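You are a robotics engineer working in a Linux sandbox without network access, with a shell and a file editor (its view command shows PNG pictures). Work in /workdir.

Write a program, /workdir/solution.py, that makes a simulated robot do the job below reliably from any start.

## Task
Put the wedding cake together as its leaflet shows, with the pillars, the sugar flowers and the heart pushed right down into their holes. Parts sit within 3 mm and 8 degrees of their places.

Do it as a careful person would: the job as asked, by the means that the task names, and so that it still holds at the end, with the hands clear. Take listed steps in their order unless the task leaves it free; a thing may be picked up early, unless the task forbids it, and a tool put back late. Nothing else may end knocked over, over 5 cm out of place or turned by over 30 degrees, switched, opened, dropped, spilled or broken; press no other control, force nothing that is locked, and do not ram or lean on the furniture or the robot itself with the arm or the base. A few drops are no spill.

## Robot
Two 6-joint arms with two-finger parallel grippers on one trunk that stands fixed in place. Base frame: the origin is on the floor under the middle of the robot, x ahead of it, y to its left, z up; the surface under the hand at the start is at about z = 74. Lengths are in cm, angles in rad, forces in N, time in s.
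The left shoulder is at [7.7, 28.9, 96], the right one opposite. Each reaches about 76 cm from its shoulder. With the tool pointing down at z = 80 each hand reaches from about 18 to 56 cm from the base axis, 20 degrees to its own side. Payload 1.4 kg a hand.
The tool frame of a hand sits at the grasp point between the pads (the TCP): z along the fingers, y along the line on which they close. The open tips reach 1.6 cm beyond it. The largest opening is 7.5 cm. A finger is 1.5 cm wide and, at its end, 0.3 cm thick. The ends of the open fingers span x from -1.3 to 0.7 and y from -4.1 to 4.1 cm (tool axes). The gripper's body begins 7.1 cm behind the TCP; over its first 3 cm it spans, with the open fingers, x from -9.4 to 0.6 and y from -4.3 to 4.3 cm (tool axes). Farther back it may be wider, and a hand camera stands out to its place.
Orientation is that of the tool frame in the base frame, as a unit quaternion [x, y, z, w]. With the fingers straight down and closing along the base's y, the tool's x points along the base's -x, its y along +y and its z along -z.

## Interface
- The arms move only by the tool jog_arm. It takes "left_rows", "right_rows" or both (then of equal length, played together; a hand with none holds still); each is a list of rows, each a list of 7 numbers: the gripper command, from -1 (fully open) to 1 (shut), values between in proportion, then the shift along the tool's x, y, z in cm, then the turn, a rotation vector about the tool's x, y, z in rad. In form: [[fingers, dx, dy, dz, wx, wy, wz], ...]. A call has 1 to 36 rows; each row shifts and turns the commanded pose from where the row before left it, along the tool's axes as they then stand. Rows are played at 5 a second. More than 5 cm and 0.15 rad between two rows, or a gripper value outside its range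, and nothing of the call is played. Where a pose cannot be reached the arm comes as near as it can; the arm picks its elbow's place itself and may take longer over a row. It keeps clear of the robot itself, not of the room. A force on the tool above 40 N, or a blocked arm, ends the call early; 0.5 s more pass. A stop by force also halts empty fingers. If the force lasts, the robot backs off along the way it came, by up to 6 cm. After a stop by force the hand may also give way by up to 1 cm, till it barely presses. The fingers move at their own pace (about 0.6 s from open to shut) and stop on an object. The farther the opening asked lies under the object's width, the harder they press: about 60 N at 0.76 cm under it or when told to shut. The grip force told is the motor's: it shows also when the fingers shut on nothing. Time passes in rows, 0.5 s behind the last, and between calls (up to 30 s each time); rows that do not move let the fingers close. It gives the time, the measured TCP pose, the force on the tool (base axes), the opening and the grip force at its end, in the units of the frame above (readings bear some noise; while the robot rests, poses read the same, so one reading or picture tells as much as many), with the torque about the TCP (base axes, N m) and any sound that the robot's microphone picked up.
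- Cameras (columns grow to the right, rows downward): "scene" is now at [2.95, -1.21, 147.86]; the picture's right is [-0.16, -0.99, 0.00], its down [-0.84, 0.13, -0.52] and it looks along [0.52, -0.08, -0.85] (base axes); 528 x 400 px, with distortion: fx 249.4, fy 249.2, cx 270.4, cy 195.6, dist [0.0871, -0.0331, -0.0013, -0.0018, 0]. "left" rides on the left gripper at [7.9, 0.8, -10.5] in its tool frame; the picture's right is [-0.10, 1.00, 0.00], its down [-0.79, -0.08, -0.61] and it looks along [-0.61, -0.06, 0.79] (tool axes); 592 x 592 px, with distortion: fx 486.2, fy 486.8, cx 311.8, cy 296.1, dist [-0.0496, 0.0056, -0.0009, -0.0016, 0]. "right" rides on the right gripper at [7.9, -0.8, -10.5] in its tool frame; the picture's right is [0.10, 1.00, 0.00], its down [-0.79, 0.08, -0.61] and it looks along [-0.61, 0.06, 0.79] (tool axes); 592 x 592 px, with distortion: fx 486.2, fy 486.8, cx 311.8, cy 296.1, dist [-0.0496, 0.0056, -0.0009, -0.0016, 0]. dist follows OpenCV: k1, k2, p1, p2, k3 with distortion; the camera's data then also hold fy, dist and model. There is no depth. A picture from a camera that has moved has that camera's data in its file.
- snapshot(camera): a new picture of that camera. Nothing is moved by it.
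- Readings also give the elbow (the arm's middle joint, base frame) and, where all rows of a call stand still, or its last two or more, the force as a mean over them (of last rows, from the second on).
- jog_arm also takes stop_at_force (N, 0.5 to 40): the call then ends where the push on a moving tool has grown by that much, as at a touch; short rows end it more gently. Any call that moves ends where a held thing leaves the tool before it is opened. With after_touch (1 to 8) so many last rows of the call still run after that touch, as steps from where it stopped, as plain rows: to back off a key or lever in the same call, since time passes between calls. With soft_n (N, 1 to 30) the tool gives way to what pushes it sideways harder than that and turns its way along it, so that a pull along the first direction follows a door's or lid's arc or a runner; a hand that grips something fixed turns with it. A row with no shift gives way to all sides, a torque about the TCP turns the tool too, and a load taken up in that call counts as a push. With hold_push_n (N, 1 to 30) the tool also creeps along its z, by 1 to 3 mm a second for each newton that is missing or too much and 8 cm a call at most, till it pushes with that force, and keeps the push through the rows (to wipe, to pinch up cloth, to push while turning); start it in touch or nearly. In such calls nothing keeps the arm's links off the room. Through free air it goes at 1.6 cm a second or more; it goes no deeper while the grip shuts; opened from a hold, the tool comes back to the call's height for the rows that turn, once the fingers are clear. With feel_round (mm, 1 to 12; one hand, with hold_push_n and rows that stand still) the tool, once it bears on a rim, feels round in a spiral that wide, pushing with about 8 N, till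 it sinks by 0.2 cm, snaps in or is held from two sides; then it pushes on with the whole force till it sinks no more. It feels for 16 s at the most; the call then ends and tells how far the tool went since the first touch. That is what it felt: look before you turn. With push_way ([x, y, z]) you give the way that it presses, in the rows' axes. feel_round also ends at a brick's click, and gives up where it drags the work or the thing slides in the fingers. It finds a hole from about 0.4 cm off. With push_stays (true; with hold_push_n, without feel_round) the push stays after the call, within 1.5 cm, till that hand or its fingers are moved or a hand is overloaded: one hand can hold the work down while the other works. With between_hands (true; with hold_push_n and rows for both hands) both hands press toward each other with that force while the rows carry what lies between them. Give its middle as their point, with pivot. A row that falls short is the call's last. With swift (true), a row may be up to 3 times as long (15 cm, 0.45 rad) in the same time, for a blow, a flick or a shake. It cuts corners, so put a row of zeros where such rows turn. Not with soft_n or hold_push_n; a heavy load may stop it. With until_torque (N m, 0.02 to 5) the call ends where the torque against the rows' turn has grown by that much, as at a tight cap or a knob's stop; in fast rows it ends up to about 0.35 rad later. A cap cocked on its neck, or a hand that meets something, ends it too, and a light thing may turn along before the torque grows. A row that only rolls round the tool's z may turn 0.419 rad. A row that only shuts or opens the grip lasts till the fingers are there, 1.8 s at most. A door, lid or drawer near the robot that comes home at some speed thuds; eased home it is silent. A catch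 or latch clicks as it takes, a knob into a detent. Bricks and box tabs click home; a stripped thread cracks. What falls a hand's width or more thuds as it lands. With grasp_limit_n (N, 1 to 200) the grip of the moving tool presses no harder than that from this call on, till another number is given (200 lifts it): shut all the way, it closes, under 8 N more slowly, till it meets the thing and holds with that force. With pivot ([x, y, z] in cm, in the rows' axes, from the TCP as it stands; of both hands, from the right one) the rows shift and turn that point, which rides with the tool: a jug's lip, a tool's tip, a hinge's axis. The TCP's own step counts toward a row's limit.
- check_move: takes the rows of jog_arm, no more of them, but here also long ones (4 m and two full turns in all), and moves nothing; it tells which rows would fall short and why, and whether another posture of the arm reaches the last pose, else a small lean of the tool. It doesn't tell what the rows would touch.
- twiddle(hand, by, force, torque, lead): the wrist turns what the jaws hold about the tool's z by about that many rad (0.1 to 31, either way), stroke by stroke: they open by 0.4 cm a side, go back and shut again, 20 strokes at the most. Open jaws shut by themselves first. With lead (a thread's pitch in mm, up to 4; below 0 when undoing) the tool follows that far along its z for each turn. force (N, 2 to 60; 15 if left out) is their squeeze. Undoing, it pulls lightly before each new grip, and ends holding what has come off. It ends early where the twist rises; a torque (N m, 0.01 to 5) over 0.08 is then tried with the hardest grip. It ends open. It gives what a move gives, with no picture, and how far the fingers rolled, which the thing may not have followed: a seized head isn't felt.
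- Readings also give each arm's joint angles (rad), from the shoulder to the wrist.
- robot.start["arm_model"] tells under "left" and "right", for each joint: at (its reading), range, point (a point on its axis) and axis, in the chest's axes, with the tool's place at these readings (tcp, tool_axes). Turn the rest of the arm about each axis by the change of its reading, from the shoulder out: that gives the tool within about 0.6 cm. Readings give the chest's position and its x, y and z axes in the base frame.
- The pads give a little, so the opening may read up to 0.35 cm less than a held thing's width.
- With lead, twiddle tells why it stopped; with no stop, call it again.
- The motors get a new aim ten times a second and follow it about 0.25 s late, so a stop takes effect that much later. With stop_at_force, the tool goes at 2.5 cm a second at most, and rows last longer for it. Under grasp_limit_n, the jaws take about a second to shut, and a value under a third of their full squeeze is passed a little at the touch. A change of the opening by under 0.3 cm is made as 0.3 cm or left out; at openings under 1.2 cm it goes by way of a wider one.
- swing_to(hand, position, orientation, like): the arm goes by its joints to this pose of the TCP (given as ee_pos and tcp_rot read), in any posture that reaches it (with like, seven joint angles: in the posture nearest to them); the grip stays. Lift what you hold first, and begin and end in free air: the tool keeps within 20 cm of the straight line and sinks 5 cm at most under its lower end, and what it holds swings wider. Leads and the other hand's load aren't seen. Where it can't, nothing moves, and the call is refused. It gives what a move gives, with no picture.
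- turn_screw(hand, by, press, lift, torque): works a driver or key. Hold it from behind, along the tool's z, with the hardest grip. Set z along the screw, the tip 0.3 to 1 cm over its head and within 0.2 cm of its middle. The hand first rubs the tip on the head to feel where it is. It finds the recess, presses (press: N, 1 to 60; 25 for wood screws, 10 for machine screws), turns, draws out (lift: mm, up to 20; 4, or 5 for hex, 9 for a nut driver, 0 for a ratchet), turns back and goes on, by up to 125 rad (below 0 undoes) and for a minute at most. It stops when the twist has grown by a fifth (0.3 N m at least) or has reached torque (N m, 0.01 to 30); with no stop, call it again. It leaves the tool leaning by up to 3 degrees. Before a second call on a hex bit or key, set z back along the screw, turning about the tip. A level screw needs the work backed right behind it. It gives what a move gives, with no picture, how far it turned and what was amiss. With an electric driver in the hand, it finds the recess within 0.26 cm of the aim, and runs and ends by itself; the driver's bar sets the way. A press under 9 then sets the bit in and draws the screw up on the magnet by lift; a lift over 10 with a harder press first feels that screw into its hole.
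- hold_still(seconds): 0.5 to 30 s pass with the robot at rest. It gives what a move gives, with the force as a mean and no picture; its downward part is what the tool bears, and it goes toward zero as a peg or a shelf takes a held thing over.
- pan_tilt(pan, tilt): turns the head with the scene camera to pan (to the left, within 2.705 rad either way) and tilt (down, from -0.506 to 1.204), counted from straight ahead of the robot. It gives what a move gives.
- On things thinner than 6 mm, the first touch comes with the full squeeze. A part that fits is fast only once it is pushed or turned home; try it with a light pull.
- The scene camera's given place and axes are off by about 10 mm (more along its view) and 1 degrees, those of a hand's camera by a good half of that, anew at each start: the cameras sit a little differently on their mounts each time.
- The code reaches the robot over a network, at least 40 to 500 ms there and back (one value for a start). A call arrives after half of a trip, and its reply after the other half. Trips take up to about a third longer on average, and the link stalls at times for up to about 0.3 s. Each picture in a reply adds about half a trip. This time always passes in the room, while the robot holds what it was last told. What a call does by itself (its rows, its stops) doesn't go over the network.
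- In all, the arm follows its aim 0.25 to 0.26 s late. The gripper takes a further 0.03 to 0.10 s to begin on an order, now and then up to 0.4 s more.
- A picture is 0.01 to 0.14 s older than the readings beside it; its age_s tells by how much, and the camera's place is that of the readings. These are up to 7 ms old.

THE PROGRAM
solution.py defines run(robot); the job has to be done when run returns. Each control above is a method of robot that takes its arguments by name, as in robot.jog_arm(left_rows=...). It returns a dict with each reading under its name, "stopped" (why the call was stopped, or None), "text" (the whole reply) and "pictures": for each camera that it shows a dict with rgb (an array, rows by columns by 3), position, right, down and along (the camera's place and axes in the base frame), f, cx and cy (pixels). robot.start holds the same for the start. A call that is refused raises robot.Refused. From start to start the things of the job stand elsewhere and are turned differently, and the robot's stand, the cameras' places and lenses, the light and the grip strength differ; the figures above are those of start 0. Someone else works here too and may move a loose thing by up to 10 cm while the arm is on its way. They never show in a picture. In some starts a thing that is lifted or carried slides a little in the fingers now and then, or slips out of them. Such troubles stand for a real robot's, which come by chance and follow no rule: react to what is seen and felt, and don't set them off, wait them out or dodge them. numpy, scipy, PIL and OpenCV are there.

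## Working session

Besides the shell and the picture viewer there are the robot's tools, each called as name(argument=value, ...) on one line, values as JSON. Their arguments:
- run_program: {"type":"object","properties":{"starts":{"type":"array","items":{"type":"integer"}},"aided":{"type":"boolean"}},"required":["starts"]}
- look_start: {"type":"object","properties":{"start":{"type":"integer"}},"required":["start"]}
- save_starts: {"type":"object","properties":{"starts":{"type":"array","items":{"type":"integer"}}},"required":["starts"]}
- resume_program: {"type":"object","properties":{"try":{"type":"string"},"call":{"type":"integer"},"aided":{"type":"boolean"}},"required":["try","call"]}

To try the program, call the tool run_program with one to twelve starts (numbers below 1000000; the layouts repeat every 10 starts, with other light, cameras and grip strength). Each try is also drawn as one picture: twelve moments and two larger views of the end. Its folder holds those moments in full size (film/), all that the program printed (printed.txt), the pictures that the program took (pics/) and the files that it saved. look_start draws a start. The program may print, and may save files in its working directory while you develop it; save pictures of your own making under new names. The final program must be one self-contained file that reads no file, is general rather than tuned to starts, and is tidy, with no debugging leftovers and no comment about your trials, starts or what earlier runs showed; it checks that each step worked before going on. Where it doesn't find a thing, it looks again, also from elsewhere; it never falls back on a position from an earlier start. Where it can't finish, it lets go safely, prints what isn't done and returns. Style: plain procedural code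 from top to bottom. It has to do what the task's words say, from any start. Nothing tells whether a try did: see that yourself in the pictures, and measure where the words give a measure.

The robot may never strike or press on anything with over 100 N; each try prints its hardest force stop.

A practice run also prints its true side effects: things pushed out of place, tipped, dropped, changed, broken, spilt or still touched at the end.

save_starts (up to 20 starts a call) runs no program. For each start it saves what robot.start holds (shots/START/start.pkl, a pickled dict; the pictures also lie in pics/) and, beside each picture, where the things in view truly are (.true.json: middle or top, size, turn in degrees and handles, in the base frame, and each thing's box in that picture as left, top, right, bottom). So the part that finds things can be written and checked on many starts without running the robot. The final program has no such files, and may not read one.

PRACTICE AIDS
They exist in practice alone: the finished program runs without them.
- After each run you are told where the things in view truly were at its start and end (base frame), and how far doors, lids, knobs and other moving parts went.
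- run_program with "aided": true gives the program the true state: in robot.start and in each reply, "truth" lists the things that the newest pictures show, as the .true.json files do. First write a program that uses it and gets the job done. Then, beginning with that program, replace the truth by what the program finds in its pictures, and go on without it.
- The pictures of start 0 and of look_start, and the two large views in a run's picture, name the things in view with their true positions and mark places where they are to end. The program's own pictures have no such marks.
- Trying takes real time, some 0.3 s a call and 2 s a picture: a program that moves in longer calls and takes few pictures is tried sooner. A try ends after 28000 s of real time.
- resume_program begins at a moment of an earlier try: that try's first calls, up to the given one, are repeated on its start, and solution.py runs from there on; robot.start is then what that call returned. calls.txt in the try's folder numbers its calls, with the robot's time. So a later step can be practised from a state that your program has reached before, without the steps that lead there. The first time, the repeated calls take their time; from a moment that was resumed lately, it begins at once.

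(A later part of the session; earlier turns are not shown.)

```bash
cd /workdir && cat dev/c85_seat.py dev/c9_run.py dev/x_dev.py dev/z_end.py dev/e32.py dev/e33.py
```

```text
# ---------------------------------------------------------------- aiming a held part at its seat

HOVER = 1.1
TILTS = np.arange(-0.2, 0.21, 0.025)


def carried(world, arm, foot, axis):
    """The tool's pose in which its load has this foot and axis, and the yaw of its seat if that matters."""
    thing = held(arm)
    period = 2 * np.pi / thing.kind.turns
    off = (thing.yaw - world.cake[2] + period / 2) % period - period / 2
    rot = tipped_to(axis) @ turn(2, thing.yaw - off * (period > 1)) @ arm.load.frame.T
    return foot - rot @ arm.load.foot, rot


def come_over(world, arm, seat):
    """Bring the held part upright over its seat. Tells whether it got there."""
    load = arm.load
    rots = turn(2, world.cake[2] + np.linspace(0, 2 * np.pi, load.kind.turns, endpoint=False)) @ load.frame.T
    scores = seat_scores(world, arm, seat, load.foot, rots)
    park(world, other_arm(world, arm))
    best = travel_to_best(world, arm, joints_for(arm, seat.point + 2.4 * UP - rots @ load.foot, rots), scores)
    say('  over', best is not None and (scores[best], np.degrees(np.arctan2(*rots[best, 1::-1, 2]))), 't', world.reply['time_s'])  #D
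    load.known, world.watching = np.eye(3), False
    return best is not None and holds(arm)


def in_picture(arm, q, points):
    """The share of the points that the arm's camera shows, clear of its fingers, in each of these postures."""
    pos, rot = true_pose(arm, q)
    local = ((points - pos[:, None]) @ rot - arm.cam_pos) @ arm.cam_rot
    x, y = np.abs(local[..., 0] / local[..., 2]), local[..., 1] / local[..., 2]
    return ((x < 0.52) & (y > -0.55) & ((y < -0.17) | (x < 0.18) & (y < 0.15))).mean(1)


def watch(world, arm, seat):
    """Bring the other hand's camera to where it best adds to what is known of the load's place."""
    watcher, (height, radius) = other_arm(world, arm), seat.kind.edge[-1]
    watcher.grip = -1.0
    target = seat.point + 0.5 * UP
    q, rays, distances = viewpoints(world, watcher, target, 18 + radius, 34 + radius)
    doubt = np.einsum("ni,ij,nj->n", rays, arm.load.known, rays) ** -0.5
    points = np.vstack([seat.marks, seat.point + turned((HOVER, radius), (HOVER + height, radius))])
    room = np.minimum(open_view(world, watcher, target, rays), open_view(world, watcher, target + UP, rays) + 0.3)
    scores = np.interp(room, (-2, 0.45, 1.3), (-12, 2, 3)) - 0.07 * distances + 0.5 * ease_of(q) \
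        - 3 * np.abs(rays[:, 2] + seat.steepness) - np.log(doubt / doubt.min(initial=9)) + 4 * in_picture(watcher, q, points) - 3
    best = travel_to_best(world, watcher, q, scores)
    say('  watch', best is not None and (rays[best], distances[best], scores[best]), 't', world.reply['time_s'])  #D
    world.watching, world.view_shift = best is not None, None


def blur(load, by):
    """The load's place has become less sure by so much."""
    load.known = np.linalg.inv(np.linalg.inv(load.known) + by ** 2 * np.eye(3))


def doubt_of(load):
    return np.linalg.eigvalsh(np.linalg.inv(load.known)[:2, :2])[1] ** 0.5


def learn(arm, ways, amounts, errors):
    """Take in that the load's foot lies by these amounts farther along these directions than was thought."""
    ways = ways / errors[:, None]
    arm.load.known = arm.load.known + ways.T @ ways
    arm.load.foot = arm.load.foot + np.linalg.solve(arm.load.known, ways.T @ (amounts / errors)) @ arm.rot


def hides(thing, view, point):
    """Whether the thing's lower end comes between the camera and the point."""
    height, radius = thing.kind.edge[-1]
    local = (point + np.outer(np.arange(0, 15, 0.2), unit(view.pos - point)) - thing.foot) @ frame_of(thing)
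    return ((norm(local[:, :2]) < radius) & (local[:, 2] > thing.kind.edge[0][0] - 0.15) & (local[:, 2] < height)).any()


def sight(world, arm, eye, seat, reach):
    """Measure the held part against the holes at its seat in one picture."""
    load, view, thing = arm.load, look(world, eye), held(arm)
    if eye is arm and load.kind is MIDDLE_TIER:
        off = tier_turn(thing, [view])
        keep(view, 'yaw', thing=dev_thing(thing)); say('    turn', off and np.degrees(off), 'yaw', np.degrees(thing.yaw + (off or 0)), dev_truth(world, thing))  #D
        load.frame = load.frame @ turn(2, off or 0.0)
        return
    error = None if eye is arm else world.view_shift
    if error is None:
        error = hole_shift(view, [mark for mark in seat.marks if not hides(thing, view, mark)], seat.width, 0.9)
    if error is not None:
        view.pos = view.pos + error
        if eye is not arm:
            world.view_shift = error
    shift, axis, clarity = trace(view, thing.foot, thing.axis, load.kind.edge, reach, TILTS)
    keep(view, 'sight', guess=dev_thing(thing), fit=(thing.foot + shift, axis), marks=seat.marks, width=seat.width, reach=reach, anchored=error is not None)  #D
    if clarity > 0.08 and (error is not None or reach > 0.9):
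        ray = unit(thing.foot - view.pos)
        side = unit(np.cross(axis, ray))
        ways = np.array([side, np.cross(ray, side)])
        learn(arm, ways, ways @ shift, np.array([0.03, 0.05 + 0.03 * load.kind.edge[-1][1]]) + 0.22 * (error is None))
        load.frame = rotation((0.5 if eye is arm else 0.8) * np.cross(thing.axis, axis) @ arm.rot) @ load.frame
    say('    sight', eye.name[0], error, float(clarity), 'moved', shift, 'tip', held(arm).foot - seat.point, 'axis', held(arm).axis)  #D


def measure(world, arm, seat, reach, viewpoints_left):
    """Measure the held part with both hands' cameras, from further viewpoints while it is in doubt."""
    sight(world, arm, arm, seat, reach)
    for moves in range(viewpoints_left + 1):
        if moves or not world.watching:
            watch(world, arm, seat)
        if world.watching:
            sight(world, arm, other_arm(world, arm), seat, reach)
        if doubt_of(arm.load) < 0.1:
            break


def sinking_way(arm):
    """Where the load's foot goes for each cm that it rises when only the shoulder turns."""
    lever = levers(arm, arm.load.foot)[:, 1]
    return lever / lever[2]


def sink(world, arm, z, press):
    """Lower the load's foot to this height and press on a little, by the shoulder alone so that it keeps its aim."""
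    for extra in (0.0, 0.4):
        depth = held(arm).foot[2] - z + press + extra
        step = -depth / levers(arm, arm.load.foot)[2, 1]
        shares = np.append(np.linspace(0, 1, int(abs(depth) / 0.55) + 3)[1:], [1, 1])
        play(world, arm, arm.q + np.outer(np.append(step * shares + arm.trail[0, 1], step), np.eye(6)[1]))
        if held(arm).foot[2] < z + 0.12:
            break


def aim(world, arm, seat, landing, axis):
    """Hold the part so that it will sink to this place with this axis. Tells whether it is known to be there."""
    load = arm.load
    slide(world, arm, *carried(world, arm, landing + (HOVER + 0.6) * sinking_way(arm), axis), 0.25)
    blur(load, 0.2)
    for step in range(7):
        measure(world, arm, seat, 1.0 if doubt_of(load) > 0.3 else 0.5, 2 if step < 3 else 0)
        foot = held(arm).foot
        goal = landing + sinking_way(arm) * np.clip(foot[2] - landing[2], HOVER - 0.3, HOVER + 0.3)
        pos, rot = carried(world, arm, goal, axis)
        twist = rotvec(rot @ arm.rot.T)
        say('   aim', step, 'miss', foot - goal, 'twist', twist, 'doubt', doubt_of(load), dev_truth(world, held(arm)))  #D
        if not holds(arm):
            return False
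        if step < 3 and norm(twist / [0.06, 0.06, 0.008 * load.kind.turns]) > 1:
            slide(world, arm, pos, rot, 0.25)
            blur(load, 0.12)
        elif norm(foot - goal) < 0.08 + 0.01 * step:
            break
        else:
            nudge(world, arm, load.foot, landing + sinking_way(arm) * HOVER, 0.05, 0.25, 3)
            blur(load, 0.04)
    return doubt_of(load) < 0.3


# ---------------------------------------------------------------- putting a part in its seat

def lower(world, arm, foot):
    slide(world, arm, foot - arm.rot @ arm.load.foot, arm.rot, 0.15, touching=True)


def push_home(world, arm, seat):
    """Push the part down, harder each time, till it is as deep as it should be."""
    bottom = seat.point - seat.travel * UP
    for beyond in (0.5, 1.2, 2.5, 4.5):
        lower(world, arm, bottom - beyond * UP)
        say('  push', held(arm).foot - bottom, arm.force, arm.gap, dev_truth(world, make_thing(seat.kind, bottom)))  #D
        if held(arm).foot[2] < bottom[2] + 0.2:
            break


def fit_stem(world, arm, seat, point):
    """Put a stem or a pillar into its hole. Tells whether it went in."""
    if not aim(world, arm, seat, point, UP):
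        return False
    sink(world, arm, point[2], 0.45)
    lower(world, arm, point - 1.3 * UP)
    say('  probe', held(arm).foot - seat.point, arm.force, dev_truth(world, held(arm)))  #D
    if held(arm).foot[2] > point[2] - 0.6:
        return False
    push_home(world, arm, seat)
    return True


def fit_collar(world, arm, seat, point):
    """Hook a collar's low edge beside the pillar's top, swing it against the pillar and tip it down over it."""
    low = arm.side * unit(levers(arm, arm.load.foot)[:, 0])
    slanted = unit(UP + 0.25 * low)
    if not aim(world, arm, seat, point + 0.3 * low - 0.07 * unit(arm.rot[:, 2] * [1, 1, 0]), slanted):
        return False
    sink(world, arm, point[2] - 0.1, 0.35)
    say('  sunk', held(arm).foot - seat.point, dev_truth(world, make_thing(COLLAR, seat.point)))  #D
    lever = levers(arm, arm.load.foot)
    swing, drop = -arm.side * (0.9 / norm(lever[:, 0]) + arm.trail[:, 0].max()), -0.6 / lever[2, 1] + arm.trail[0, 1]
    shares = np.clip(np.arange(1, 10)[:, None] / [4, 3] - [0, 1.5], 0, 1)
    play(world, arm, arm.q + shares * [swing, drop] @ np.eye(2, 6))
    glide(world, arm, [joints_for(arm, *carried(world, arm, point - push * low - depth * UP, axis))
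                       for push, depth, axis in ((0.4, 0.7, slanted), (0.3, 1.1, UP), (0.0, 1.3, UP))], 0.15, touching=True)
    say('  tipped', held(arm).foot - seat.point, arm.force, dev_truth(world, held(arm)))  #D
    if held(arm).foot[2] > point[2] - 0.6:
        return False
    push_home(world, arm, seat)
    return True


def fit_middle_tier(world, arm, seat, point):
    """Slant the tier and put two pegs into their pillars, then let it tip level between loosened fingers."""
    low = max(unit(BUD_HOLES * [1, 1, 0]) @ turn(2, world.cake[2]).T, key=lambda way: abs(way @ arm.rot[:, 1]))
    slanted = unit(UP + 0.17 * low)
    landing = point + 2.3 * (low - tipped_to(slanted) @ low)
    if not aim(world, arm, seat, landing, slanted):
        return False
    T = lambda s: (keep(look(world, other_arm(world, arm)), 'tier'), say('  ', s, held(arm).foot - landing, arm.force, arm.gap, dev_truth(world, make_thing(MIDDLE_TIER, seat.point - UP))))  #D
    sink(world, arm, landing[2] - 0.65, 0.15)
    T('sunk')  #D
    if held(arm).foot[2] > landing[2] - 0.4:
        return False
    pos, rot, arm.weight = arm.pos, arm.rot, 0.0
    leaning_on = arm.q + joints_for(arm, pos + low, rot) - joints_for(arm, pos, rot)
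    play(world, arm, [leaning_on])
    T('preload')  #D
    arm.grip = 1 - 1.45 / 3.75
    play(world, arm, [leaning_on] * 14)
    T('caged')  #D
    slide(world, arm, pos - low, rot, 0.15, touching=True)
    T('level')  #D
    return True


def fit_top_tier(world, arm, seat, point):
    """Rest the top tier's hole lightly on the dowel, down which it slides by itself."""
    if not aim(world, arm, seat, point, UP):
        return False
    sink(world, arm, point[2], 0.25)
    keep(look(world, other_arm(world, arm)), 'tier'); say('  sunk', held(arm).foot - seat.point, arm.force, dev_truth(world, make_thing(TOP_TIER, seat.point)))  #D
    return True


def sits(world, eye, thing):
    """Whether this hand's camera shows the part down in its place."""
    view = look(world, eye)
    view.pos = view.pos + (0 if world.view_shift is None else world.view_shift)
    if thing.kind is PILLAR:
        shift = hole_shift(view, [thing.foot + 12.5 * UP], 1.05, 1.2)
    elif thing.kind in (MIDDLE_TIER, TOP_TIER):
        shift, axis, clarity = trace(view, thing.foot, UP, thing.kind.edge, 1.2, TILTS)
        say('  axis', axis, float(clarity))  #D
        shift = shift if clarity > 0.06 and norm(axis[:2]) < 0.06 else None
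    else:
        shift, quality, _ = match(view, thing, 1.2)
        say('  quality', quality, _)  #D
        shift = shift if quality > 0.25 else None
    keep(view, 'sits', thing=dev_thing(thing)); say('  SITS', shift, dev_truth(world, thing))  #D
    return shift is not None and abs(shift[2]) < 0.35 and norm(shift) < 0.9


def put(world, arm, seat):
    kind = seat.kind
    if not come_over(world, arm, seat):
        return False
    fit = {COLLAR.name: fit_collar, MIDDLE_TIER.name: fit_middle_tier, TOP_TIER.name: fit_top_tier}.get(kind.name, fit_stem)
    for attempt in range(DEV.tries):
        aside = ring(0.11 * attempt ** 0.5 * (attempt > 1), [137.5 * attempt])[0]
        entered = fit(world, arm, seat, seat.point + aside)
        say('  TRY', attempt, held(arm).foot - seat.point, 'IN' if entered else 'out', arm.gap, 't', world.reply['time_s'])  #D
        if entered or not holds(arm):
            break
        world.watching = attempt % 2 == 0
    if not entered:
        return False
    let_go(world, arm, 2.5 if kind is MIDDLE_TIER else 1.0)
    thing = make_thing(kind, seat.point - kind.depth * UP, UP, world.cake[2])
    sits(world, other_arm(world, arm), thing)
    thing.seat = seat
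    world.things.append(thing)
    return True


# ---------------------------------------------------------------- the job

def make_seat(kind, point, marks=None, width=0.6, steepness=0.45):
    """A place for a part: where its foot goes in, and the holes by which that place is recognised."""
    return Record(kind=kind, point=point, marks=np.array([point]) if marks is None else marks, width=width,
                  steepness=steepness, travel={COLLAR.name: 3.0, TOP_TIER.name: 0.3}.get(kind.name, kind.depth))


def seats_of(world):
    """The places of all parts, in the leaflet's order and from far to near."""
    holes, middle = cake_holes(world.cake), np.array([*world.cake[:2], 0])
    bores = holes[6:9] + 5.5 * UP
    bud_holes = middle + 86.7 * UP + BUD_HOLES @ turn(2, world.cake[2]).T
    return [make_seat(LARGE_ROSE, holes[9]),
            *[make_seat(PILLAR, hole, width=1.7) for hole in holes[6:9]],
            *[make_seat(COLLAR, bore, width=1.05, steepness=0.4) for bore in bores],
            *[make_seat(ROSE, hole) for hole in holes[[0, 5, 1, 4, 2, 3]]],
            make_seat(MIDDLE_TIER, middle + 87.7 * UP, bores, 1.05, 0.22),
            make_seat(TOP_TIER, middle + 96.2 * UP, bud_holes, steepness=0.35),
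            *[make_seat(BUD, hole) for hole in bud_holes],
            make_seat(HEART, middle + 98.6 * UP)]


def place(world, seat):
    arm = fetch(world, seat)
    return arm is not None and put(world, arm, seat)


def run(robot):
    world = Record(robot=robot, arms={hand: make_arm(robot.start, hand) for hand in HANDS}, things=[], fixtures={},
                   random=np.random.default_rng(0))
    take_readings(world, robot.start)
    get_ready(world)
    survey(world)


import pickle, time, io
DEV = Record(log=[], f=None, truth=None, off=np.zeros(3), n=0, keep=True, glides=[], tries=4)
def say(*a):
    if DEV.f is None: DEV.f = open('log.txt', 'w')
    def fmt(x):
        if isinstance(x, float): return '%.2f' % x
        if isinstance(x, np.ndarray): return '[' + ' '.join(('%.2f' % v).replace('0.', '.', int(abs(v) < .995)) for v in x.ravel()) + ']'
        if isinstance(x, (tuple, list)): return '(' + ' '.join(map(fmt, x)) + ')'
        if isinstance(x, dict): return ' '.join('%s:%s' % (k, fmt(v)) for k, v in x.items())
        return str(x)
    print(*map(fmt, a), file=DEV.f, flush=True)
NAMES = {'middle tier': 'middle cake tier', 'top tier': 'top cake tier', 'pillar': 'cake pillar', 'collar': 'pillar collar', 'rose': 'sugar rose', 'large rose': 'large sugar rose', 'rosebud': 'sugar rosebud', 'heart': 'heart topper'}
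def dev_thing(t): return t and (t.kind.name, t.foot.copy(), t.axis.copy(), float(t.yaw), float(t.quality))
def dev_truth(world, thing):
    if not thing or not DEV.truth: return ''
    c = thing.foot + thing.axis * thing.kind.shape[-1][1] / 2
    L = [t for t in DEV.truth if t['name'] == NAMES[thing.kind.name]]
    if not L: return 'T?'
    t = min(L, key=lambda t: norm(np.array(t['centre']) + DEV.off - c))
    return ('T', np.array(t['centre']) + DEV.off - c, 'tilt', t.get('tilt', 0), 'yaw', t.get('yaw'))
def keep(view, tag=None, **kw):
    d = {k: v for k, v in vars(view).items() if k not in ('arm', 'rgb', 'colours')}
    if DEV.keep: pickle.dump(dict(d, hand=view.arm.name if view.arm else None, errors=view.arm.errors if view.arm else None, table=getattr(view.arm, 'table_colour', None), tag=tag, step=DEV.n, truth=DEV.truth, off=DEV.off, png=cv2.imencode('.jpg', view.rgb[..., ::-1], [1, 97, cv2.IMWRITE_JPEG_SAMPLING_FACTOR, cv2.IMWRITE_JPEG_SAMPLING_FACTOR_444])[1], **kw), open('log.pkl', 'ab'))
    return view
def note(reply):
    return [x for x in reply['text'].split('\n') if not x.startswith(('left_', 'right_', 'chest', 'head pan', 'time_s', 'stops so far', 'left joints', 'right joints')) and x.strip()]
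class Spy:
    def __init__(s, robot): s.r, s.start, s.Refused, s.calls = robot, robot.start, robot.Refused, 0
    def __getattr__(s, name):
        def call(**k):
            r = getattr(s.r, name)(**k); s.calls += 1; DEV.truth = r.get('truth') or DEV.truth
            if name != 'snapshot' and (r['stopped'] or note(r)): say('!!', name, r['time_s'], str(r['stopped'])[:90], str(note(r))[:170])
            return r
        return call
class Pk(pickle.Pickler):
    def persistent_id(s, o): return o.name if any(o is k for k in KINDS) else None
class Un(pickle.Unpickler):
    def persistent_load(s, n): return next(k for k in KINDS if k.name == n)
def checkpoint(world, n):
    d = {k: v for k, v in vars(world).items() if k not in ('robot', 'reply')}
    pickle.dump(DEV.glides, open('glides.pkl', 'wb'))
    Pk(open('w%s.pkl' % n, 'wb')).dump((d, DEV.off)); say('=== CHECKPOINT', n, 'call', world.robot.calls, 't', world.reply['time_s'], 'cpu', time.process_time())
def resume(robot, run, n, call=0):
    d, DEV.off = Un(open('/workdir/runs/%s/w%s.pkl' % (run, n), 'rb')).load(); w = Record(robot=Spy(robot), **d); w.robot.calls = call
    for a in w.arms.values(): a.trail = getattr(a, 'trail', np.array([[.006, .026, .008, .014, .014, .012], [.006, .024, .019, .018, .014, .012]]))
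    take_readings(w, robot.start); blind(w); w.seats = seats_of(w); return w
def blind(w):
    if 'truth' in w.robot.start and not getattr(w, 'blind', 0): w.blind = 1; w.robot.pan_tilt(pan=2.6, tilt=-.5); w.robot.snapshot(camera='scene')
def fresh(robot):
    w = Record(robot=Spy(robot), arms={h: make_arm(robot.start, h) for h in HANDS}, things=[], fixtures={}, random=np.random.default_rng(0))
    take_readings(w, robot.start); say('ready', get_ready(w), w.cake, w.reply['time_s'])
    c = [t for t in DEV.truth or [] if t['name'] == 'bottom cake tier']
    if c: DEV.off = np.array([*(w.cake[:2] - c[0]['centre'][:2]), 0])
    blind(w); survey(w)
    for t in w.things: say('  found', dev_thing(t))
    w.seats = seats_of(w); return w
def steps(w, which):
    for n in which:
        DEV.n = n; checkpoint(w, n); ok = place(w, w.seats[n]); say('RESULT', n, w.seats[n].kind.name, ok)
        if not ok: return
    checkpoint(w, n + 1)
_run = run
def run(robot):
    import traceback
    try: _run(robot)
    except Exception: say('CRASH', traceback.format_exc()[-900:]); print('CRASH')
def run(robot):
    DEV.tries = 2
    steps(resume(robot, '038_start32', 9, 623), range(13, 15))
def run(robot):
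    w = resume(robot, '038_start32', 9, 623); seat = w.seats[13]; arm = w.arms['left']
    thing = inspect(w, arm, loose(w, MIDDLE_TIER)[0]); plan = plan_fetch(w, [thing], seat_merits(w, seat)); rot = plan.rot
    arm.grip = 1 - 2.6 / 3.75; travel(w, arm, joints_for(arm, grip_point(thing) - rot @ PINCH - 4.5 * rot[:, 2], rot))
    slide(w, arm, grip_point(thing) - rot @ PINCH, rot, .25); nudge(w, arm, PINCH, grip_point(thing), .1, .15, 3)
    def see(tag):
        v = keep(look(w, arm), 'dent'); _, P, W = holes_on_level(v, 80.7); P = P[(norm(P[:, :2] - thing.foot[:2]) < 5.5) & (np.abs(np.log(W / .6)) < .6)]
        say(tag, 'gap', arm.gap, 'gf', w.reply['left_grip_force'], [(P[i] - thing.foot)[:2] for i in range(len(P))], [float(norm(a - b)) for a, b in combinations(P, 2)], dev_truth(w, thing))
    see('start')
    for g in (1.15, 1.1, 1.05, 1.0, 1.0, .95, .95, .9, .9, .85):
        set_opening(w, arm, 1.7, 200); set_opening(w, arm, g); see('shut %.2f' % g); take_readings(w, w.robot.hold_still(seconds=1.5)); say('    later', arm.gap, w.reply['left_grip_force'])
        if g < .97: set_opening(w, arm, 1.7); take_readings(w, w.robot.hold_still(seconds=1.)); see('  open')
    set_opening(w, arm, 3)
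    slide(w, arm, arm.pos - 5 * rot[:, 2], rot, .3)
```

```bash
cd /workdir && ls runs | tail -20 && W=200 dev/lg 040 && echo ------- && W=200 dev/lg 041
```

```text
030_start19
031_start15
032_start20
032_start21
032_start22
032_start23
032_start24
032_start26
032_start27
032_start28
032_start29
033_start32
034_start32
035_start32
036_start32
037_start32
038_start32
039_start32
040_start32
041_start32
  inspect left (middle tier [53.57 17.86 73.97] [.00 .00 1.00] 0.00 0.88) was [53.51 17.74 77.97] (T [.02 -.18 -.02] tilt 0 yaw -75.00)
  yaw 14.69
start gap 2.61 gf 0.10 ([-4.50 -.90] [1.17 4.63]) (7.93) (T [.02 -.18 -.02] tilt 0 yaw -75.00)
shut 5 gap 1.04 gf 17.60 ([-4.31 -.68] [.84 3.74]) (6.79) (T [.02 -.28 .08] tilt 1 yaw -76.00)
  open gap 2.20 gf 0.00 ([-4.58 -1.14] [1.12 4.36]) (7.92) (T [.02 -.38 -.02] tilt 0 yaw -76.00)
shut 7 gap 1.07 gf 2.40 ([-4.37 -.80] [.94 4.09]) (7.22) (T [.02 -.28 .08] tilt 1 yaw -76.00)
  open gap 2.17 gf 0.00 ([-4.62 -1.07] [1.06 4.42]) (7.90) (T [.02 -.28 -.02] tilt 0 yaw -76.00)
shut 8 gap 0.93 gf 20.50 ([-4.36 -.50] [.76 3.52]) (6.51) (T [.02 -.28 .08] tilt 1 yaw -76.00)
  open gap 2.17 gf 0.00 ([-4.63 -.97] [1.03 4.27]) (7.72) (T [.02 -.38 -.02] tilt 0 yaw -76.00)
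shut 9 gap 0.87 gf 20.50 ([-4.48 -.21] [.80 3.39]) (6.39) (T [.02 -.18 .08] tilt 1 yaw -77.00)
  open gap 2.23 gf 0.00 ([-4.69 -.66] [1.03 4.18]) (7.49) (T [-.08 -.28 -.02] tilt 0 yaw -78.00)
shut 10 gap 0.87 gf 9.40 ([-4.58 -.23] [.86 3.46]) (6.57) (T [-.08 -.18 .08] tilt 1 yaw -78.00)
  open gap 2.17 gf 0.00 ([-4.72 -.63] [1.03 4.17]) (7.49) (T [-.08 -.28 -.02] tilt 0 yaw -78.00)
shut 11 gap 0.87 gf 10.70 ([-4.58 -.23] [.87 3.43]) (6.56) (T [-.08 -.18 .08] tilt 1 yaw -78.00)
  open gap 2.17 gf 0.00 ([-4.75 -.66] [1.03 4.14]) (7.50) (T [-.08 -.28 -.02] tilt 0 yaw -78.00)
shut 14 gap 0.84 gf 14.40 ([-4.61 -.30] [.81 3.27]) (6.49) (T [-.08 -.28 .08] tilt 1 yaw -78.00)
  open gap 2.15 gf 0.10 ([-4.78 -.77] [1.00 4.03]) (7.51) (T [-.08 -.38 -.02] tilt 0 yaw -78.00)
-------
  inspect left (middle tier [53.58 17.86 73.97] [.00 .00 1.00] 0.00 0.88) was [53.51 17.74 77.97] (T [.01 -.18 -.02] tilt 0 yaw -75.00)
  yaw 14.68
start gap 2.61 gf 0.10 ([-4.53 -1.01] [1.19 4.52]) (7.96) (T [.01 -.18 -.02] tilt 0 yaw -75.00)
shut 1.15 gap 1.19 gf 3.80 ([-4.50 -.92] [1.13 4.35]) (7.71) (T [.01 -.28 .08] tilt 0 yaw -75.00)
    later 1.13 2.00
!! jog_arm 1172.70 stopped in row 1 (left hand): the held thing left the tool; the commanded pose is now the  ['stopped in row 1 (left hand): the held thing left the tool; the commanded pose is now th
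shut 1.10 gap 1.10 gf 0.10 ([-4.58 -.68] [1.06 3.83]) (7.23) (T [.01 -.18 -.02] tilt 0 yaw -77.00)
    later 1.10 0.10
shut 1.05 gap 1.04 gf 2.50 ([-4.57 -.63] [1.06 3.81]) (7.17) (T [.01 -.18 -.02] tilt 0 yaw -77.00)
    later 1.01 1.00
shut 1.00 gap 0.99 gf 2.20 ([-4.52 -.54] [1.02 3.71]) (6.99) (T [.01 -.18 .08] tilt 0 yaw -77.00)
    later 0.99 1.80
shut 1.00 gap 1.04 gf 3.00 ([-4.56 -.59] [1.04 3.78]) (7.11) (T [.01 -.18 .08] tilt 0 yaw -77.00)
    later 0.99 1.30
!! jog_arm 1195.70 stopped in row 1 (left hand): the held thing left the tool; the commanded pose is now the  ['stopped in row 1 (left hand): the held thing left the tool; the commanded pose is now th
shut 0.95 gap 0.99 gf 1.00 ([-4.60 -.55] [1.00 3.67]) (7.01) (T [-.09 -.28 -.02] tilt 0 yaw -77.00)
    later 0.99 1.00
  open gap 1.68 gf 0.00 ([-4.61 -.60] [1.02 3.76]) (7.12) (T [-.09 -.28 -.02] tilt 0 yaw -77.00)
shut 0.95 gap 1.25 gf 0.00 ([-4.61 -.43] [.92 3.36]) (6.71) (T [-.09 -.28 -.02] tilt 0 yaw -77.00)
    later 0.93 2.00
  open gap 1.74 gf 0.10 ([-4.63 -.54] [1.00 3.66]) (7.02) (T [-.09 -.28 -.02] tilt 0 yaw -77.00)
shut 0.90 gap 0.96 gf 5.90 ([-4.62 -.47] [.96 3.51]) (6.86) (T [-.09 -.28 .08] tilt 0 yaw -77.00)
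    later 0.90 2.60
  open gap 1.71 gf 0.00 ([-4.63 -.53] [1.00 3.67]) (7.02) (T [-.09 -.28 -.02] tilt 0 yaw -77.00)
shut 0.90 gap 0.96 gf 7.30 ([-4.60 -.43] [.94 3.44]) (6.77) (T [-.09 -.28 .08] tilt 0 yaw -77.00)
    later 0.87 3.70
  open gap 1.68 gf 0.10 ([-4.64 -.53] [.99 3.67]) (7.02) (T [-.09 -.28 -.02] tilt 0 yaw -77.00)
shut 0.85 gap 0.93 gf 9.60 ([-4.55 -.41] [.92 3.43]) (6.69) (T [-.09 -.28 .08] tilt 1 yaw -77.00)
    later 0.84 4.60
  open gap 1.74 gf 0.10 ([-4.65 -.58] [.97 3.62]) (7.02) (T [-.09 -.28 -.02] tilt 0 yaw -77.00)
```

```bash
cd /workdir && W=200 dev/lg 039 && ls runs/041_start32 && cat runs/041_start32/printed.txt | head; tail -30 runs/041_start32/calls.txt | cut -c1-220
```

```text
=== CHECKPOINT 13 call 623 t 1134.70 cpu 0.95
FETCH middle tier [44.79 -4.82 87.70] left:[-9.30 -9.20 2.10 2.10 2.00 1.80 1.70 1.50] right:[-9.30 2.00 2.10 2.10 2.00 1.80 1.70 1.60]
  inspect left (middle tier [53.58 17.88 73.96] [.00 .00 1.00] 0.00 0.88) was [53.51 17.74 77.97] (T [.00 -.20 -.01] tilt 0 yaw -75.00)
  yaw 14.68
  plan 3.98 True left t 1155.10
  last look [.02 -.03 .03] 0.89 0.64
  last look [.09 -.03 .12] 0.86 0.66
  at grip [-.06 .03 .00] [2.40 -.40 -.40]
  lifted gap 0.93 lean 0.52 pinch [-.20 -.00 1.04] (T [-.13 -.41 -.15] tilt 1 yaw -76.00)
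  over (2.18 -29.67) t 1180.20
    turn -9.06 yaw -8.97 (T [-.15 .13 -.06] tilt 9 yaw -92.00)
  watch ([.46 .86 -.22] 25.77 2.61) t 1188.60
    sight r [-.03 -.02 -.14] 0.16 moved [-.22 .09 -.12] tip [-.42 .16 1.24] axis [.10 .13 .99]
  watch ([.89 -.30 -.33] 25.11 2.16) t 1196.50
    sight r [.01 .18 -.15] 0.07 moved [.07 -.29 .56] tip [-.45 .19 1.22] axis [.10 .13 .99]
  watch ([.94 -.01 -.34] 24.99 1.98) t 1200.50
    sight r [-.02 .11 -.05] 0.12 moved [.17 -.12 .59] tip [-.53 .04 1.55] axis [.09 .15 .98]
   aim 0 miss [-.66 .11 .00] twist [.02 .01 .16] doubt 0.05 (T [.18 .05 -.22] tilt 9 yaw -92.00)
    turn -2.22 yaw -1.90 (T [.07 .02 -.21] tilt 8 yaw -83.00)
    sight r [-.02 .11 -.05] 0.09 moved [.03 .04 .09] tip [.12 .37 1.25] axis [.09 .13 .99]
  watch ([.52 .83 -.21] 25.62 2.44) t 1209.50
    sight r [.15 -.12 -.10] 0.14 moved [-.07 -.01 -.27] tip [.05 .37 1.16] axis [.09 .13 .99]
   aim 1 miss [-.04 .41 -.03] twist [-.01 .00 .04] doubt 0.05 (T [.13 .02 -.25] tilt 8 yaw -83.00)
    turn 0.03 yaw 0.44 (T [.13 .05 -.22] tilt 9 yaw -81.00)
    sight r [.15 -.12 -.10] 0.15 moved [-.04 -.02 -.21] tip [.15 .20 .86] axis [.08 .14 .99]
  watch ([.82 .50 -.26] 24.90 1.98) t 1217.20
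    sight r [-.07 .05 -.10] 0.13 moved [.08 -.04 .20] tip [.07 .08 .94] axis [.08 .14 .99]
   aim 2 miss [-.03 .12 -.25] twist [-.00 .00 -.00] doubt 0.08 (T [.24 .15 -.22] tilt 9 yaw -81.00)
    turn 1.60 yaw 2.07 (T [.24 .13 -.26] tilt 9 yaw -81.00)
    sight r [-.07 .05 -.10] 0.14 moved [.08 -.08 .10] tip [.10 -.03 1.11] axis [.08 .15 .99]
   aim 3 miss [.00 .01 -.07] twist [.00 .00 -.03] doubt 0.08 (T [.23 .22 -.29] tilt 9 yaw -81.00)
   sunk [.09 -.05 .04] [-2.00 2.10 -4.00] 0.93 (T [.90 .80 1.15] tilt 8 yaw -82.00)
  TRY 0 [.10 -.02 .43] out 0.93 t 1227.30
    turn -2.80 yaw -2.29 (T [.29 .09 -.26] tilt 8 yaw -84.00)
    sight r [-.07 .05 -.10] 0.12 moved [.00 -.03 -.07] tip [.11 .03 1.95] axis [.08 .16 .98]
  watch ([-.02 .97 -.24] 26.30 2.37) t 1235.50
    sight r [-.01 -.01 -.02] 0.12 moved [.06 .02 .11] tip [.13 .07 1.96] axis [.06 .16 .99]
   aim 0 miss [-.01 .14 .18] twist [.01 .03 .04] doubt 0.05 (T [.39 -.00 -.25] tilt 8 yaw -84.00)
    turn 0.97 yaw 1.07 (T [.48 -.01 -.25] tilt 8 yaw -81.00)
    sight r [-.01 -.01 -.02] 0.11 moved [.06 .03 .15] tip [-.07 .06 1.72] axis [.09 .14 .99]
  watch ([.83 .51 -.21] 25.67 2.45) t 1245.00
    sight r [.03 -.09 -.08] 0.13 moved [-.04 .09 .08] tip [-.08 .16 1.73] axis [.10 .13 .99]
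   aim 1 miss [-.22 .23 .00] twist [-.01 -.01 -.01] doubt 0.05 (T [.42 -.09 -.31] tilt 8 yaw -81.00)
    turn -1.18 yaw -0.22 (T [.34 .00 -.37] tilt 8 yaw -81.00)
    sight r [.03 -.09 -.08] 0.13 moved [.01 -.01 .04] tip [.03 .06 1.39] axis [.09 .13 .99]
   aim 2 miss [-.09 .12 .00] twist [-.01 -.01 .01] doubt 0.06 (T [.33 .01 -.38] tilt 8 yaw -81.00)
    turn -0.27 yaw -0.50 (T [.35 .05 -.38] tilt 8 yaw -81.00)
    sight r [.03 -.09 -.08] 0.13 moved [-.00 .01 .02] tip [.00 .03 1.40] axis [.09 .13 .99]
   aim 3 miss [-.11 .08 .00] twist [-.01 -.01 .02] doubt 0.07 (T [.36 .04 -.38] tilt 8 yaw -81.00)
    turn 1.64 yaw 1.10 (T [.40 -.02 -.35] tilt 8 yaw -81.00)
    sight r [.03 -.09 -.08] 0.13 moved [-.02 .03 -.02] tip [.16 -.09 1.05] axis [.09 .13 .99]
   aim 4 miss [.06 -.05 -.13] twist [-.02 -.01 -.01] doubt 0.08 (T [.41 -.03 -.34] tilt 8 yaw -81.00)
    turn -4.13 yaw -2.96 (T [.52 -.06 -.38] tilt 8 yaw -83.00)
    sight r [.03 -.09 -.08] 0.11 moved [-.00 .01 .02] tip [-.20 .18 .70] axis [.09 .15 .99]
   aim 5 miss [-.31 .22 -.49] twist [.01 .01 .05] doubt 0.09 (T [.60 -.18 -.38] tilt 8 yaw -83.00)
    turn 2.28 yaw -0.68 (T [.57 -.25 -.34] tilt 8 yaw -83.00)
    sight r [.03 -.09 -.08] 0.12 moved [.01 -.04 -.07] tip [-.03 .08 1.25] axis [.07 .17 .98]
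   aim 6 miss [-.14 .12 .00] twist [.02 .01 .02] doubt 0.10 (T [.59 -.27 -.33] tilt 8 yaw -83.00)
   sunk [.12 -.11 -.38] [2.60 -1.10 -1.70] 0.93 (T [1.20 .40 .65] tilt 8 yaw -86.00)
  TRY 1 [.14 -.08 .01] out 0.93 t 1280.10
RESULT 13 middle tier False
calls.txt
film
film.png
log.pkl
log.txt
pics
printed.txt
solution.py
664 1203.5 s jog_arm
665 1205.0 s jog_arm
666 1205.3 s snapshot
667 1207.7 s hold_still
668 1208.7 s jog_arm
669 1210.5 s hold_still
670 1210.7 s snapshot
671 1211.8 s jog_arm
672 1212.8 s jog_arm
673 1213.1 s snapshot
674 1215.5 s hold_still
675 1216.6 s jog_arm
676 1218.4 s hold_still
677 1218.7 s snapshot
678 1219.8 s jog_arm
679 1221.0 s jog_arm
680 1221.2 s snapshot
681 1223.6 s hold_still
682 1225.1 s jog_arm
683 1226.9 s hold_still
684 1227.1 s snapshot
685 1228.2 s jog_arm
686 1229.2 s jog_arm
687 1229.5 s snapshot
688 1231.9 s hold_still
689 1233.0 s jog_arm
690 1234.8 s hold_still
691 1235.1 s snapshot
692 1236.7 s jog_arm
693 1239.3 s jog_arm
```

```bash
cd /workdir && ls dev/old; cat dev/old/e17.py; cat dev/off.py; cat dev/lg; cat dev/o
```

```text
c2_old.py
c7_old.py
cal1.py
cal2.py
cal3.py
cal4.py
cal5.py
cal6.py
calD.pkl
calV.pkl
e1.py
e10.py
e11.py
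e12.py
e13.py
e14.py
e15.py
e16.py
e17.py
e18.py
e19.py
e2.py
e20.py
e21.py
e22.py
e23.py
e3.py
e4.py
e5.py
e6.py
e7.py
e8.py
e9.py
ev.py
kin.py
t.py
x_dev2.py
x_dev_old.py
def sink(w, arm, point, depth, rows=3):
    start = arm.q; step = -depth / levers(arm, point)[2, 1]; e = np.eye(6)[1]
    play(w, arm, [start + e * (step * (i + 1) / rows + FRICTION[1] * np.sign(step)) for i in range(rows)] + [start + e * (step + FRICTION[1] * np.sign(step)), start + e * step])
def run(robot):
    w, L, R = restore(robot, '006_start3'); start3(w); holes = cake_holes(w.cake); name = 'middle cake tier'
    for thing, hole in zip(w.things[:3], holes[[8, 6, 7]]): thing.foot = np.array([*hole[:2], 75.2])
    thing = w.things[6]; C0 = np.array([45.5, -5, 87.7]); ax = ring(1, [60])[0]; pe = ring(1, [330])[0]
    say(travel(w, R, joints_for(R, *aim_camera(R, C0, 1.0, .8, 33, -.2))))
    for n, (a, b, yaw) in enumerate([(0, 0, 0), (0, .2, 0), (0, 0, 2.5), (.2, 0, 0), (-.2, 0, 0)]):
        t = tr(w, name)[0]; c = np.array(t['centre']); thing = make_thing(MIDDLE_TIER, c - 4.75 * UP); C = C0 + (2.3 + a) * ax + b * pe
        w.things = [x for x in w.things if x.kind is not MIDDLE_TIER]
        rot0 = leaning(np.radians(t['yaw'] + 90 - 30), .6); H = thing.foot + 8 * UP; p = H - rot0 @ PINCH; L.grip = .2
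        if n == 0: assert travel(w, L, joints_for(L, p - 5 * rot0[:, 2], rot0))
        slide(w, L, p, rot0); nudge(w, L, PINCH, H, .1); set_opening(w, L, 0, 11); L.load = Record(kind=MIDDLE_TIER, foot=(thing.foot - L.pos) @ L.rot * [1, 0, 1], axis=unit(UP @ L.rot * [1, 0, 1]))
        take_readings(w, w.robot.hold_still(seconds=1)); L.weight = 4.0; slide(w, L, p + 4 * UP, rot0, .3); state(w, L, name, L.pos, '--- lifted %s' % ((a, b, yaw),))
        T = rotation(np.cross(UP, ax) * .17)
        rot = T @ turn(2, np.radians(-90 + yaw - tr(w, name)[0]['yaw'])) @ L.rot; off = 1.86 * (T @ ax) @ rot; tip = L.load.foot + off
        if n == 0: assert travel(w, L, joints_for(L, C - rot @ tip + 3.5 * UP, rot))
        slide(w, L, C - rot @ tip + 1.5 * UP, rot, .3)
        for k in range(2):
            t = tr(w, name)[0]; tilt = np.radians(t['tilt']); T = rotation(np.cross(UP, ax) * tilt)
            tip = (np.array(t['centre']) + T @ (-4.75 * UP + 1.86 * ax) - L.pos) @ L.rot; rot = turn(2, np.radians(-90 + yaw - t['yaw'])) @ L.rot
            if abs(-90 + yaw - t['yaw']) > .7: slide(w, L, C - rot @ tip + 1 * UP, rot, .3)
            say(nudge(w, L, tip, C + [0, 0, .7], .06, .3)); state(w, L, name, L.pos, 'over')
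        keep(look(w, L), 'over'); keep(look(w, R), 'over')
        for k in range(2): sink(w, L, tip, (L.pos + L.rot @ tip - C)[2] + .5 + .5 * k); state(w, L, name, L.pos, 'down'); say('    tip', L.pos + L.rot @ tip - C)
        keep(look(w, R), 'down')
        L.weight = 0; L.load = None; p, r = L.pos, L.rot; pre = [1.0, .7, 1.3, 1, 1][n]
        q = joints_for(L, p + pre * ax, r); q = L.q + (q - joints_for(L, p, r))
        play(w, L, [q]); state(w, L, name, C, 'preload'); L.grip = 1 - 1.45 / 3.75; play(w, L, [q] * 6); state(w, L, name, C, 'caged'); keep(look(w, R), 'cage')
        take_readings(w, robot.hold_still(seconds=1.5)); state(w, L, name, C, 'caged'); keep(look(w, R), 'cage')
        slide(w, L, p - 1.0 * ax, r, .15); state(w, L, name, C, 'lowered')
        set_opening(w, L, 4.5); state(w, L, name, C, 'released'); keep(look(w, R), 'rel')
        slide(w, L, L.pos - 4 * L.rot[:, 2], rot); state(w, L, name, C, 'released')
import sys,pickle,os
_d=os.path.dirname(os.path.abspath(__file__))
import glob as _g
for _f in [_d+'/c1_kin.py',_d+'/c15_parts.py']+sorted(_g.glob(_d+'/c[2-9]*_*.py'),key=lambda f:f.replace('_','!'))+[_d+'/x_dev.py']: exec(compile(open(_f).read(),_f,'exec'))
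np.set_printoptions(precision=2,suppress=True,linewidth=200)
_st=pickle.load(open(_d+'/../shots/0/start.pkl','rb'))
def records(run):
    f=open(f'{_d}/../runs/{run}/log.pkl','rb')
    while True:
        try: d=pickle.load(f)
        except EOFError: return
        yield from d if isinstance(d,list) else [d]
def load(run,tag=None,step=None):
    out=[]
    for d in records(run):
        if tag and d['tag'] not in tag.split() or step is not None and d['step'] not in np.atleast_1d(step): continue
        v=Record(**d); v.rgb=cv2.imdecode(v.png,1)
        if 'step' in d: v.rgb=np.ascontiguousarray(v.rgb[...,::-1])
        v.arm=None; v.colours=None
        if v.hand: v.arm=make_arm(_st,v.hand); set_errors(v.arm,v.errors); v.arm.table_colour=getattr(v,'table',None)
        out.append(v)
    return out
def show(ims,cols=3,name='a',scale=1,flip=False):
    ims=[np.ascontiguousarray(i[::-1,::-1]) if flip else i for i in ims]
    H=max(i.shape[0] for i in ims); W=max(i.shape[1] for i in ims)
    ims=[np.pad(i,((0,H-i.shape[0]),(0,W-i.shape[1]),(0,0))) for i in ims]
    while len(ims)%cols: ims.append(ims[0]*0)
    m=np.vstack([np.hstack(ims[i:i+cols]) for i in range(0,len(ims),cols)])
    if scale!=1: m=cv2.resize(m,None,fx=scale,fy=scale,interpolation=cv2.INTER_AREA if scale<1 else cv2.INTER_CUBIC)
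    cv2.imwrite(f'{_d}/../v/{name}.png',m[:,:,::-1])
RUNS=['032_start%d'%s for s in (20,21,22,23,24)]+['031_start15']+['032_start%d'%s for s in (26,27,28,29)]
def scene(run):
    V=load(run); a,b,cake=pickle.load(open(f'{_d}/../runs/{run}/cal2.pkl','rb')); T=[]
    for v in V[1:]: set_errors(v.arm,a if v.hand=='left' else b); place_view(v)
    for v in V:
        for t in v.truth or []:
            if not any(u['name']==t['name'] and norm(np.subtract(u['centre'],t['centre']))<.5 for u in T): T.append(dict(t))
    c=[t for t in T if t['name']=='bottom cake tier'][0]; a=cake[2]-np.radians(c['yaw']+90); c0=np.array([*c['centre'][:2],0])
    for t in T: t['p']=turn(2,a)@(t['centre']-c0)+[*cake[:2],0]; t['a']=np.radians(t['yaw'])+a
    return V[1:],cake,T,V[0]
import json
def pic_views(run, arms):
    out=[]; last={}
    for f in sorted(_g.glob(f'{_d}/../runs/{run}/pics/*.png')):
        h=f.split('_')[-1][:-4]
        if h=='scene' or '/000_' in f: continue
        d=json.load(open(f[:-4]+'.json')); arm=arms[h]
        v=Record(arm=arm,file=f,rgb=cv2.imread(f)[:,:,::-1],dist=np.array(d['dist'],float),matrix=np.array([[d['f'],0,d['cx']],[0,d['fy'],d['cy']],[0,0,1]]),pos=np.array(d['position']),rot=np.column_stack([d['right'],d['down'],d['along']]),gap=7.5)
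        rot=v.rot@arm.mount_rot.T; v.q=nominal_joints(arm,v.pos-rot@arm.mount_pos,rot); v.heading=np.sign(v.q-last.get(h,v.q)); last[h]=v.q; place_view(v); out.append(v)
    return out

def world_of(run):
    V,cake,T,H=scene(run)
    for h in HANDS:
        vs=[v for v in V if v.hand==h]; tc=table_colour(vs,cake)
        for v in vs: v.arm.table_colour=tc
    w=Record(cake=cake,things=[],fixtures=dict(cake=[(*cake[:2],0,0,0,9.9,82.2),(*cake[:2],0,0,0,12,75.2)]),random=np.random.default_rng(0))
    return w,V,T
COL={1:(40,90,50),2:(80,120,255),4:(255,255,255),8:(170,110,50),16:(0,255,0),32:(255,230,0),64:(255,100,200),128:(255,0,0),256:(30,30,30),0:(0,0,80)}
def paint(v):
    c=colours(v); im=np.zeros(c.shape+(3,),np.uint8)
    for k,x in COL.items(): im[c==k]=x
    return im
def overlay(v,things,im=None,col=(0,255,255)):
    im=v.rgb.copy() if im is None else im
    for t in things:
        if (middle_of(t)-v.pos)@v.rot[:,2]<6: continue
        for c,p in t.kind.looks: cv2.polylines(im,[cv2.convexHull(np.int32(8*project(v,t.foot+p@frame_of(t).T)))],True,{'collar':(255,0,0),'heart':(255,0,255),'rosebud':(0,0,255)}.get(t.kind.name,col),1,cv2.LINE_AA,3)
    return im
def layout(i):
    d=pickle.load(open(_d+'/layouts.pkl','rb'))[i]; K={k.name:k for k in KINDS}
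    w=Record(cake=d['cake'],fixtures=d['fixtures'],things=[make_thing(K[n],f,a,y) for n,f,a,y in d['things']],random=np.random.default_rng(0),arms={h:make_arm(_st,h) for h in HANDS},T=d['T'])
    for a,e in zip(w.arms.values(),d['errors']):
        set_errors(a,e); a.q=np.array([0.75*a.side,-0.3,1.6,1.4,0,0]); a.gap=7.5; a.pos,a.rot=true_pose(a,a.q)
    return w
def plan_picture(w,S=5):
    im=np.full((62*S,130*S,3),230,np.uint8); P=lambda p:(int((65-p[1])*S),int((80-p[0])*S))
    for name,ss in w.fixtures.items():
        for x,y,yaw,l,wd,r,top in ss:
            if r: cv2.circle(im,P((x,y)),int(r*S),(120,120,120),1)
            else: cv2.polylines(im,[np.int32([P(np.array([x,y,0])+turn(2,yaw)@[a*l,b*wd,0]) for a,b in ((1,1),(1,-1),(-1,-1),(-1,1))])],True,(120,120,120),1)
    C={'middle tier':(200,150,150),'top tier':(200,150,150),'pillar':(0,0,0),'heart':(255,0,255),'collar':(200,150,0),'large rose':(255,0,0),'rose':(255,100,160),'rosebud':(0,150,0)}
    for t in w.things:
        m=middle_of(t); cv2.circle(im,P(m),int(t.kind.spot[1]*S),C[t.kind.name],-1 if t.axis[2]>.95 else 2); cv2.line(im,P(m),P(t.foot),(0,0,0),2)
        if t.axis[2]<.95: cv2.putText(im,'%d'%np.degrees(np.arccos(t.axis[2].clip(-1,1))),P(m+[2,-1.5,0]),0,.4,(0,0,200))
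    for a in w.arms.values():
        cv2.circle(im,P(a.base),int(59.7*S),(150,200,255),1)
    return im

DEV.f=sys.stdout
def th(d): return make_thing(next(k for k in KINDS if k.name==d[0]),d[1],d[2],d[3])
def crop(v,p,half=3.,size=240,im=None):
    """upright crop round a point"""
    c=project(v,p); u=project(v,p+.1*(UP-unit(p-v.pos)*unit(p-v.pos)[2]))-c; u=unit(u); r=np.array([-u[1],u[0]]); s=half*v.matrix[0,0]/((p-v.pos)@v.rot[:,2])/(size/2)
    M=np.column_stack([r*s,-u*s,c-r*s*size/2+u*s*size/2]); return cv2.warpAffine(v.rgb if im is None else im,M,(size,size),flags=cv2.INTER_LINEAR|cv2.WARP_INVERSE_MAP),cv2.invertAffineTransform(M)
def mark(im,M,v,pts,col,line=False):
    P=project(v,np.atleast_2d(pts))@M[:,:2].T+M[:,2]
    if line: cv2.polylines(im,[np.int32(8*P)],False,col,1,cv2.LINE_AA,3)
    else:
        for p in P: cv2.circle(im,tuple(np.int32(8*p)),12,col,-1,cv2.LINE_AA,3)
def sights(V,size=200):
    out=[]
    for v in V:
        t=th(v.guess); r=t.kind.edge[-1][1]; im,M=crop(v,t.foot+.2*UP,2.2+1.1*r,size); mark(im,M,v,v.marks,(0,255,0) if v.anchored else (255,0,255))
        P=outline_of(v,*v.fit,t.kind.edge)[0][::3]@M[:,:2].T+M[:,2]
        for p in P: cv2.circle(im,tuple(np.int32(8*p)),5,(255,0,0),-1,cv2.LINE_AA,3)
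        cv2.putText(im,'%d%s'%(v.step,v.hand[0]),(2,12),0,.45,(0,0,255)); out.append(im)
    return out
def fits(V,size=200):
    out=[]
    for v in V:
        t=th(v.thing); im,M=crop(v,middle_of(t),2.5+t.kind.spot[1]*1.2+2*(t.kind is PILLAR),size)
        for c,p in t.kind.looks: cv2.polylines(im,[cv2.convexHull(np.int32(8*(project(v,t.foot+p@frame_of(t).T)@M[:,:2].T+M[:,2])))],True,(0,255,255),1,cv2.LINE_AA,3)
        cv2.putText(im,'%d%s %s %.2f'%(v.step,v.hand[0],v.tag,v.thing[4]),(2,12),0,.45,(255,255,0)); out.append(im)
    return out
#!/bin/bash
# newest log (or of run $1), optional grep pattern $2
cd /workdir; d=$(ls -d runs/${1:-}* | tail -1); grep -E "${2:-.}" $d/log.txt | cut -c1-${W:-200}
#!/bin/bash
cd /workdir; rm -f v/a.png; python3 -c "exec(open('/workdir/dev/off.py').read().replace('os.path.dirname(os.path.abspath(__file__))','\"/workdir/dev\"'));import sys;exec(sys.stdin.read())"
```

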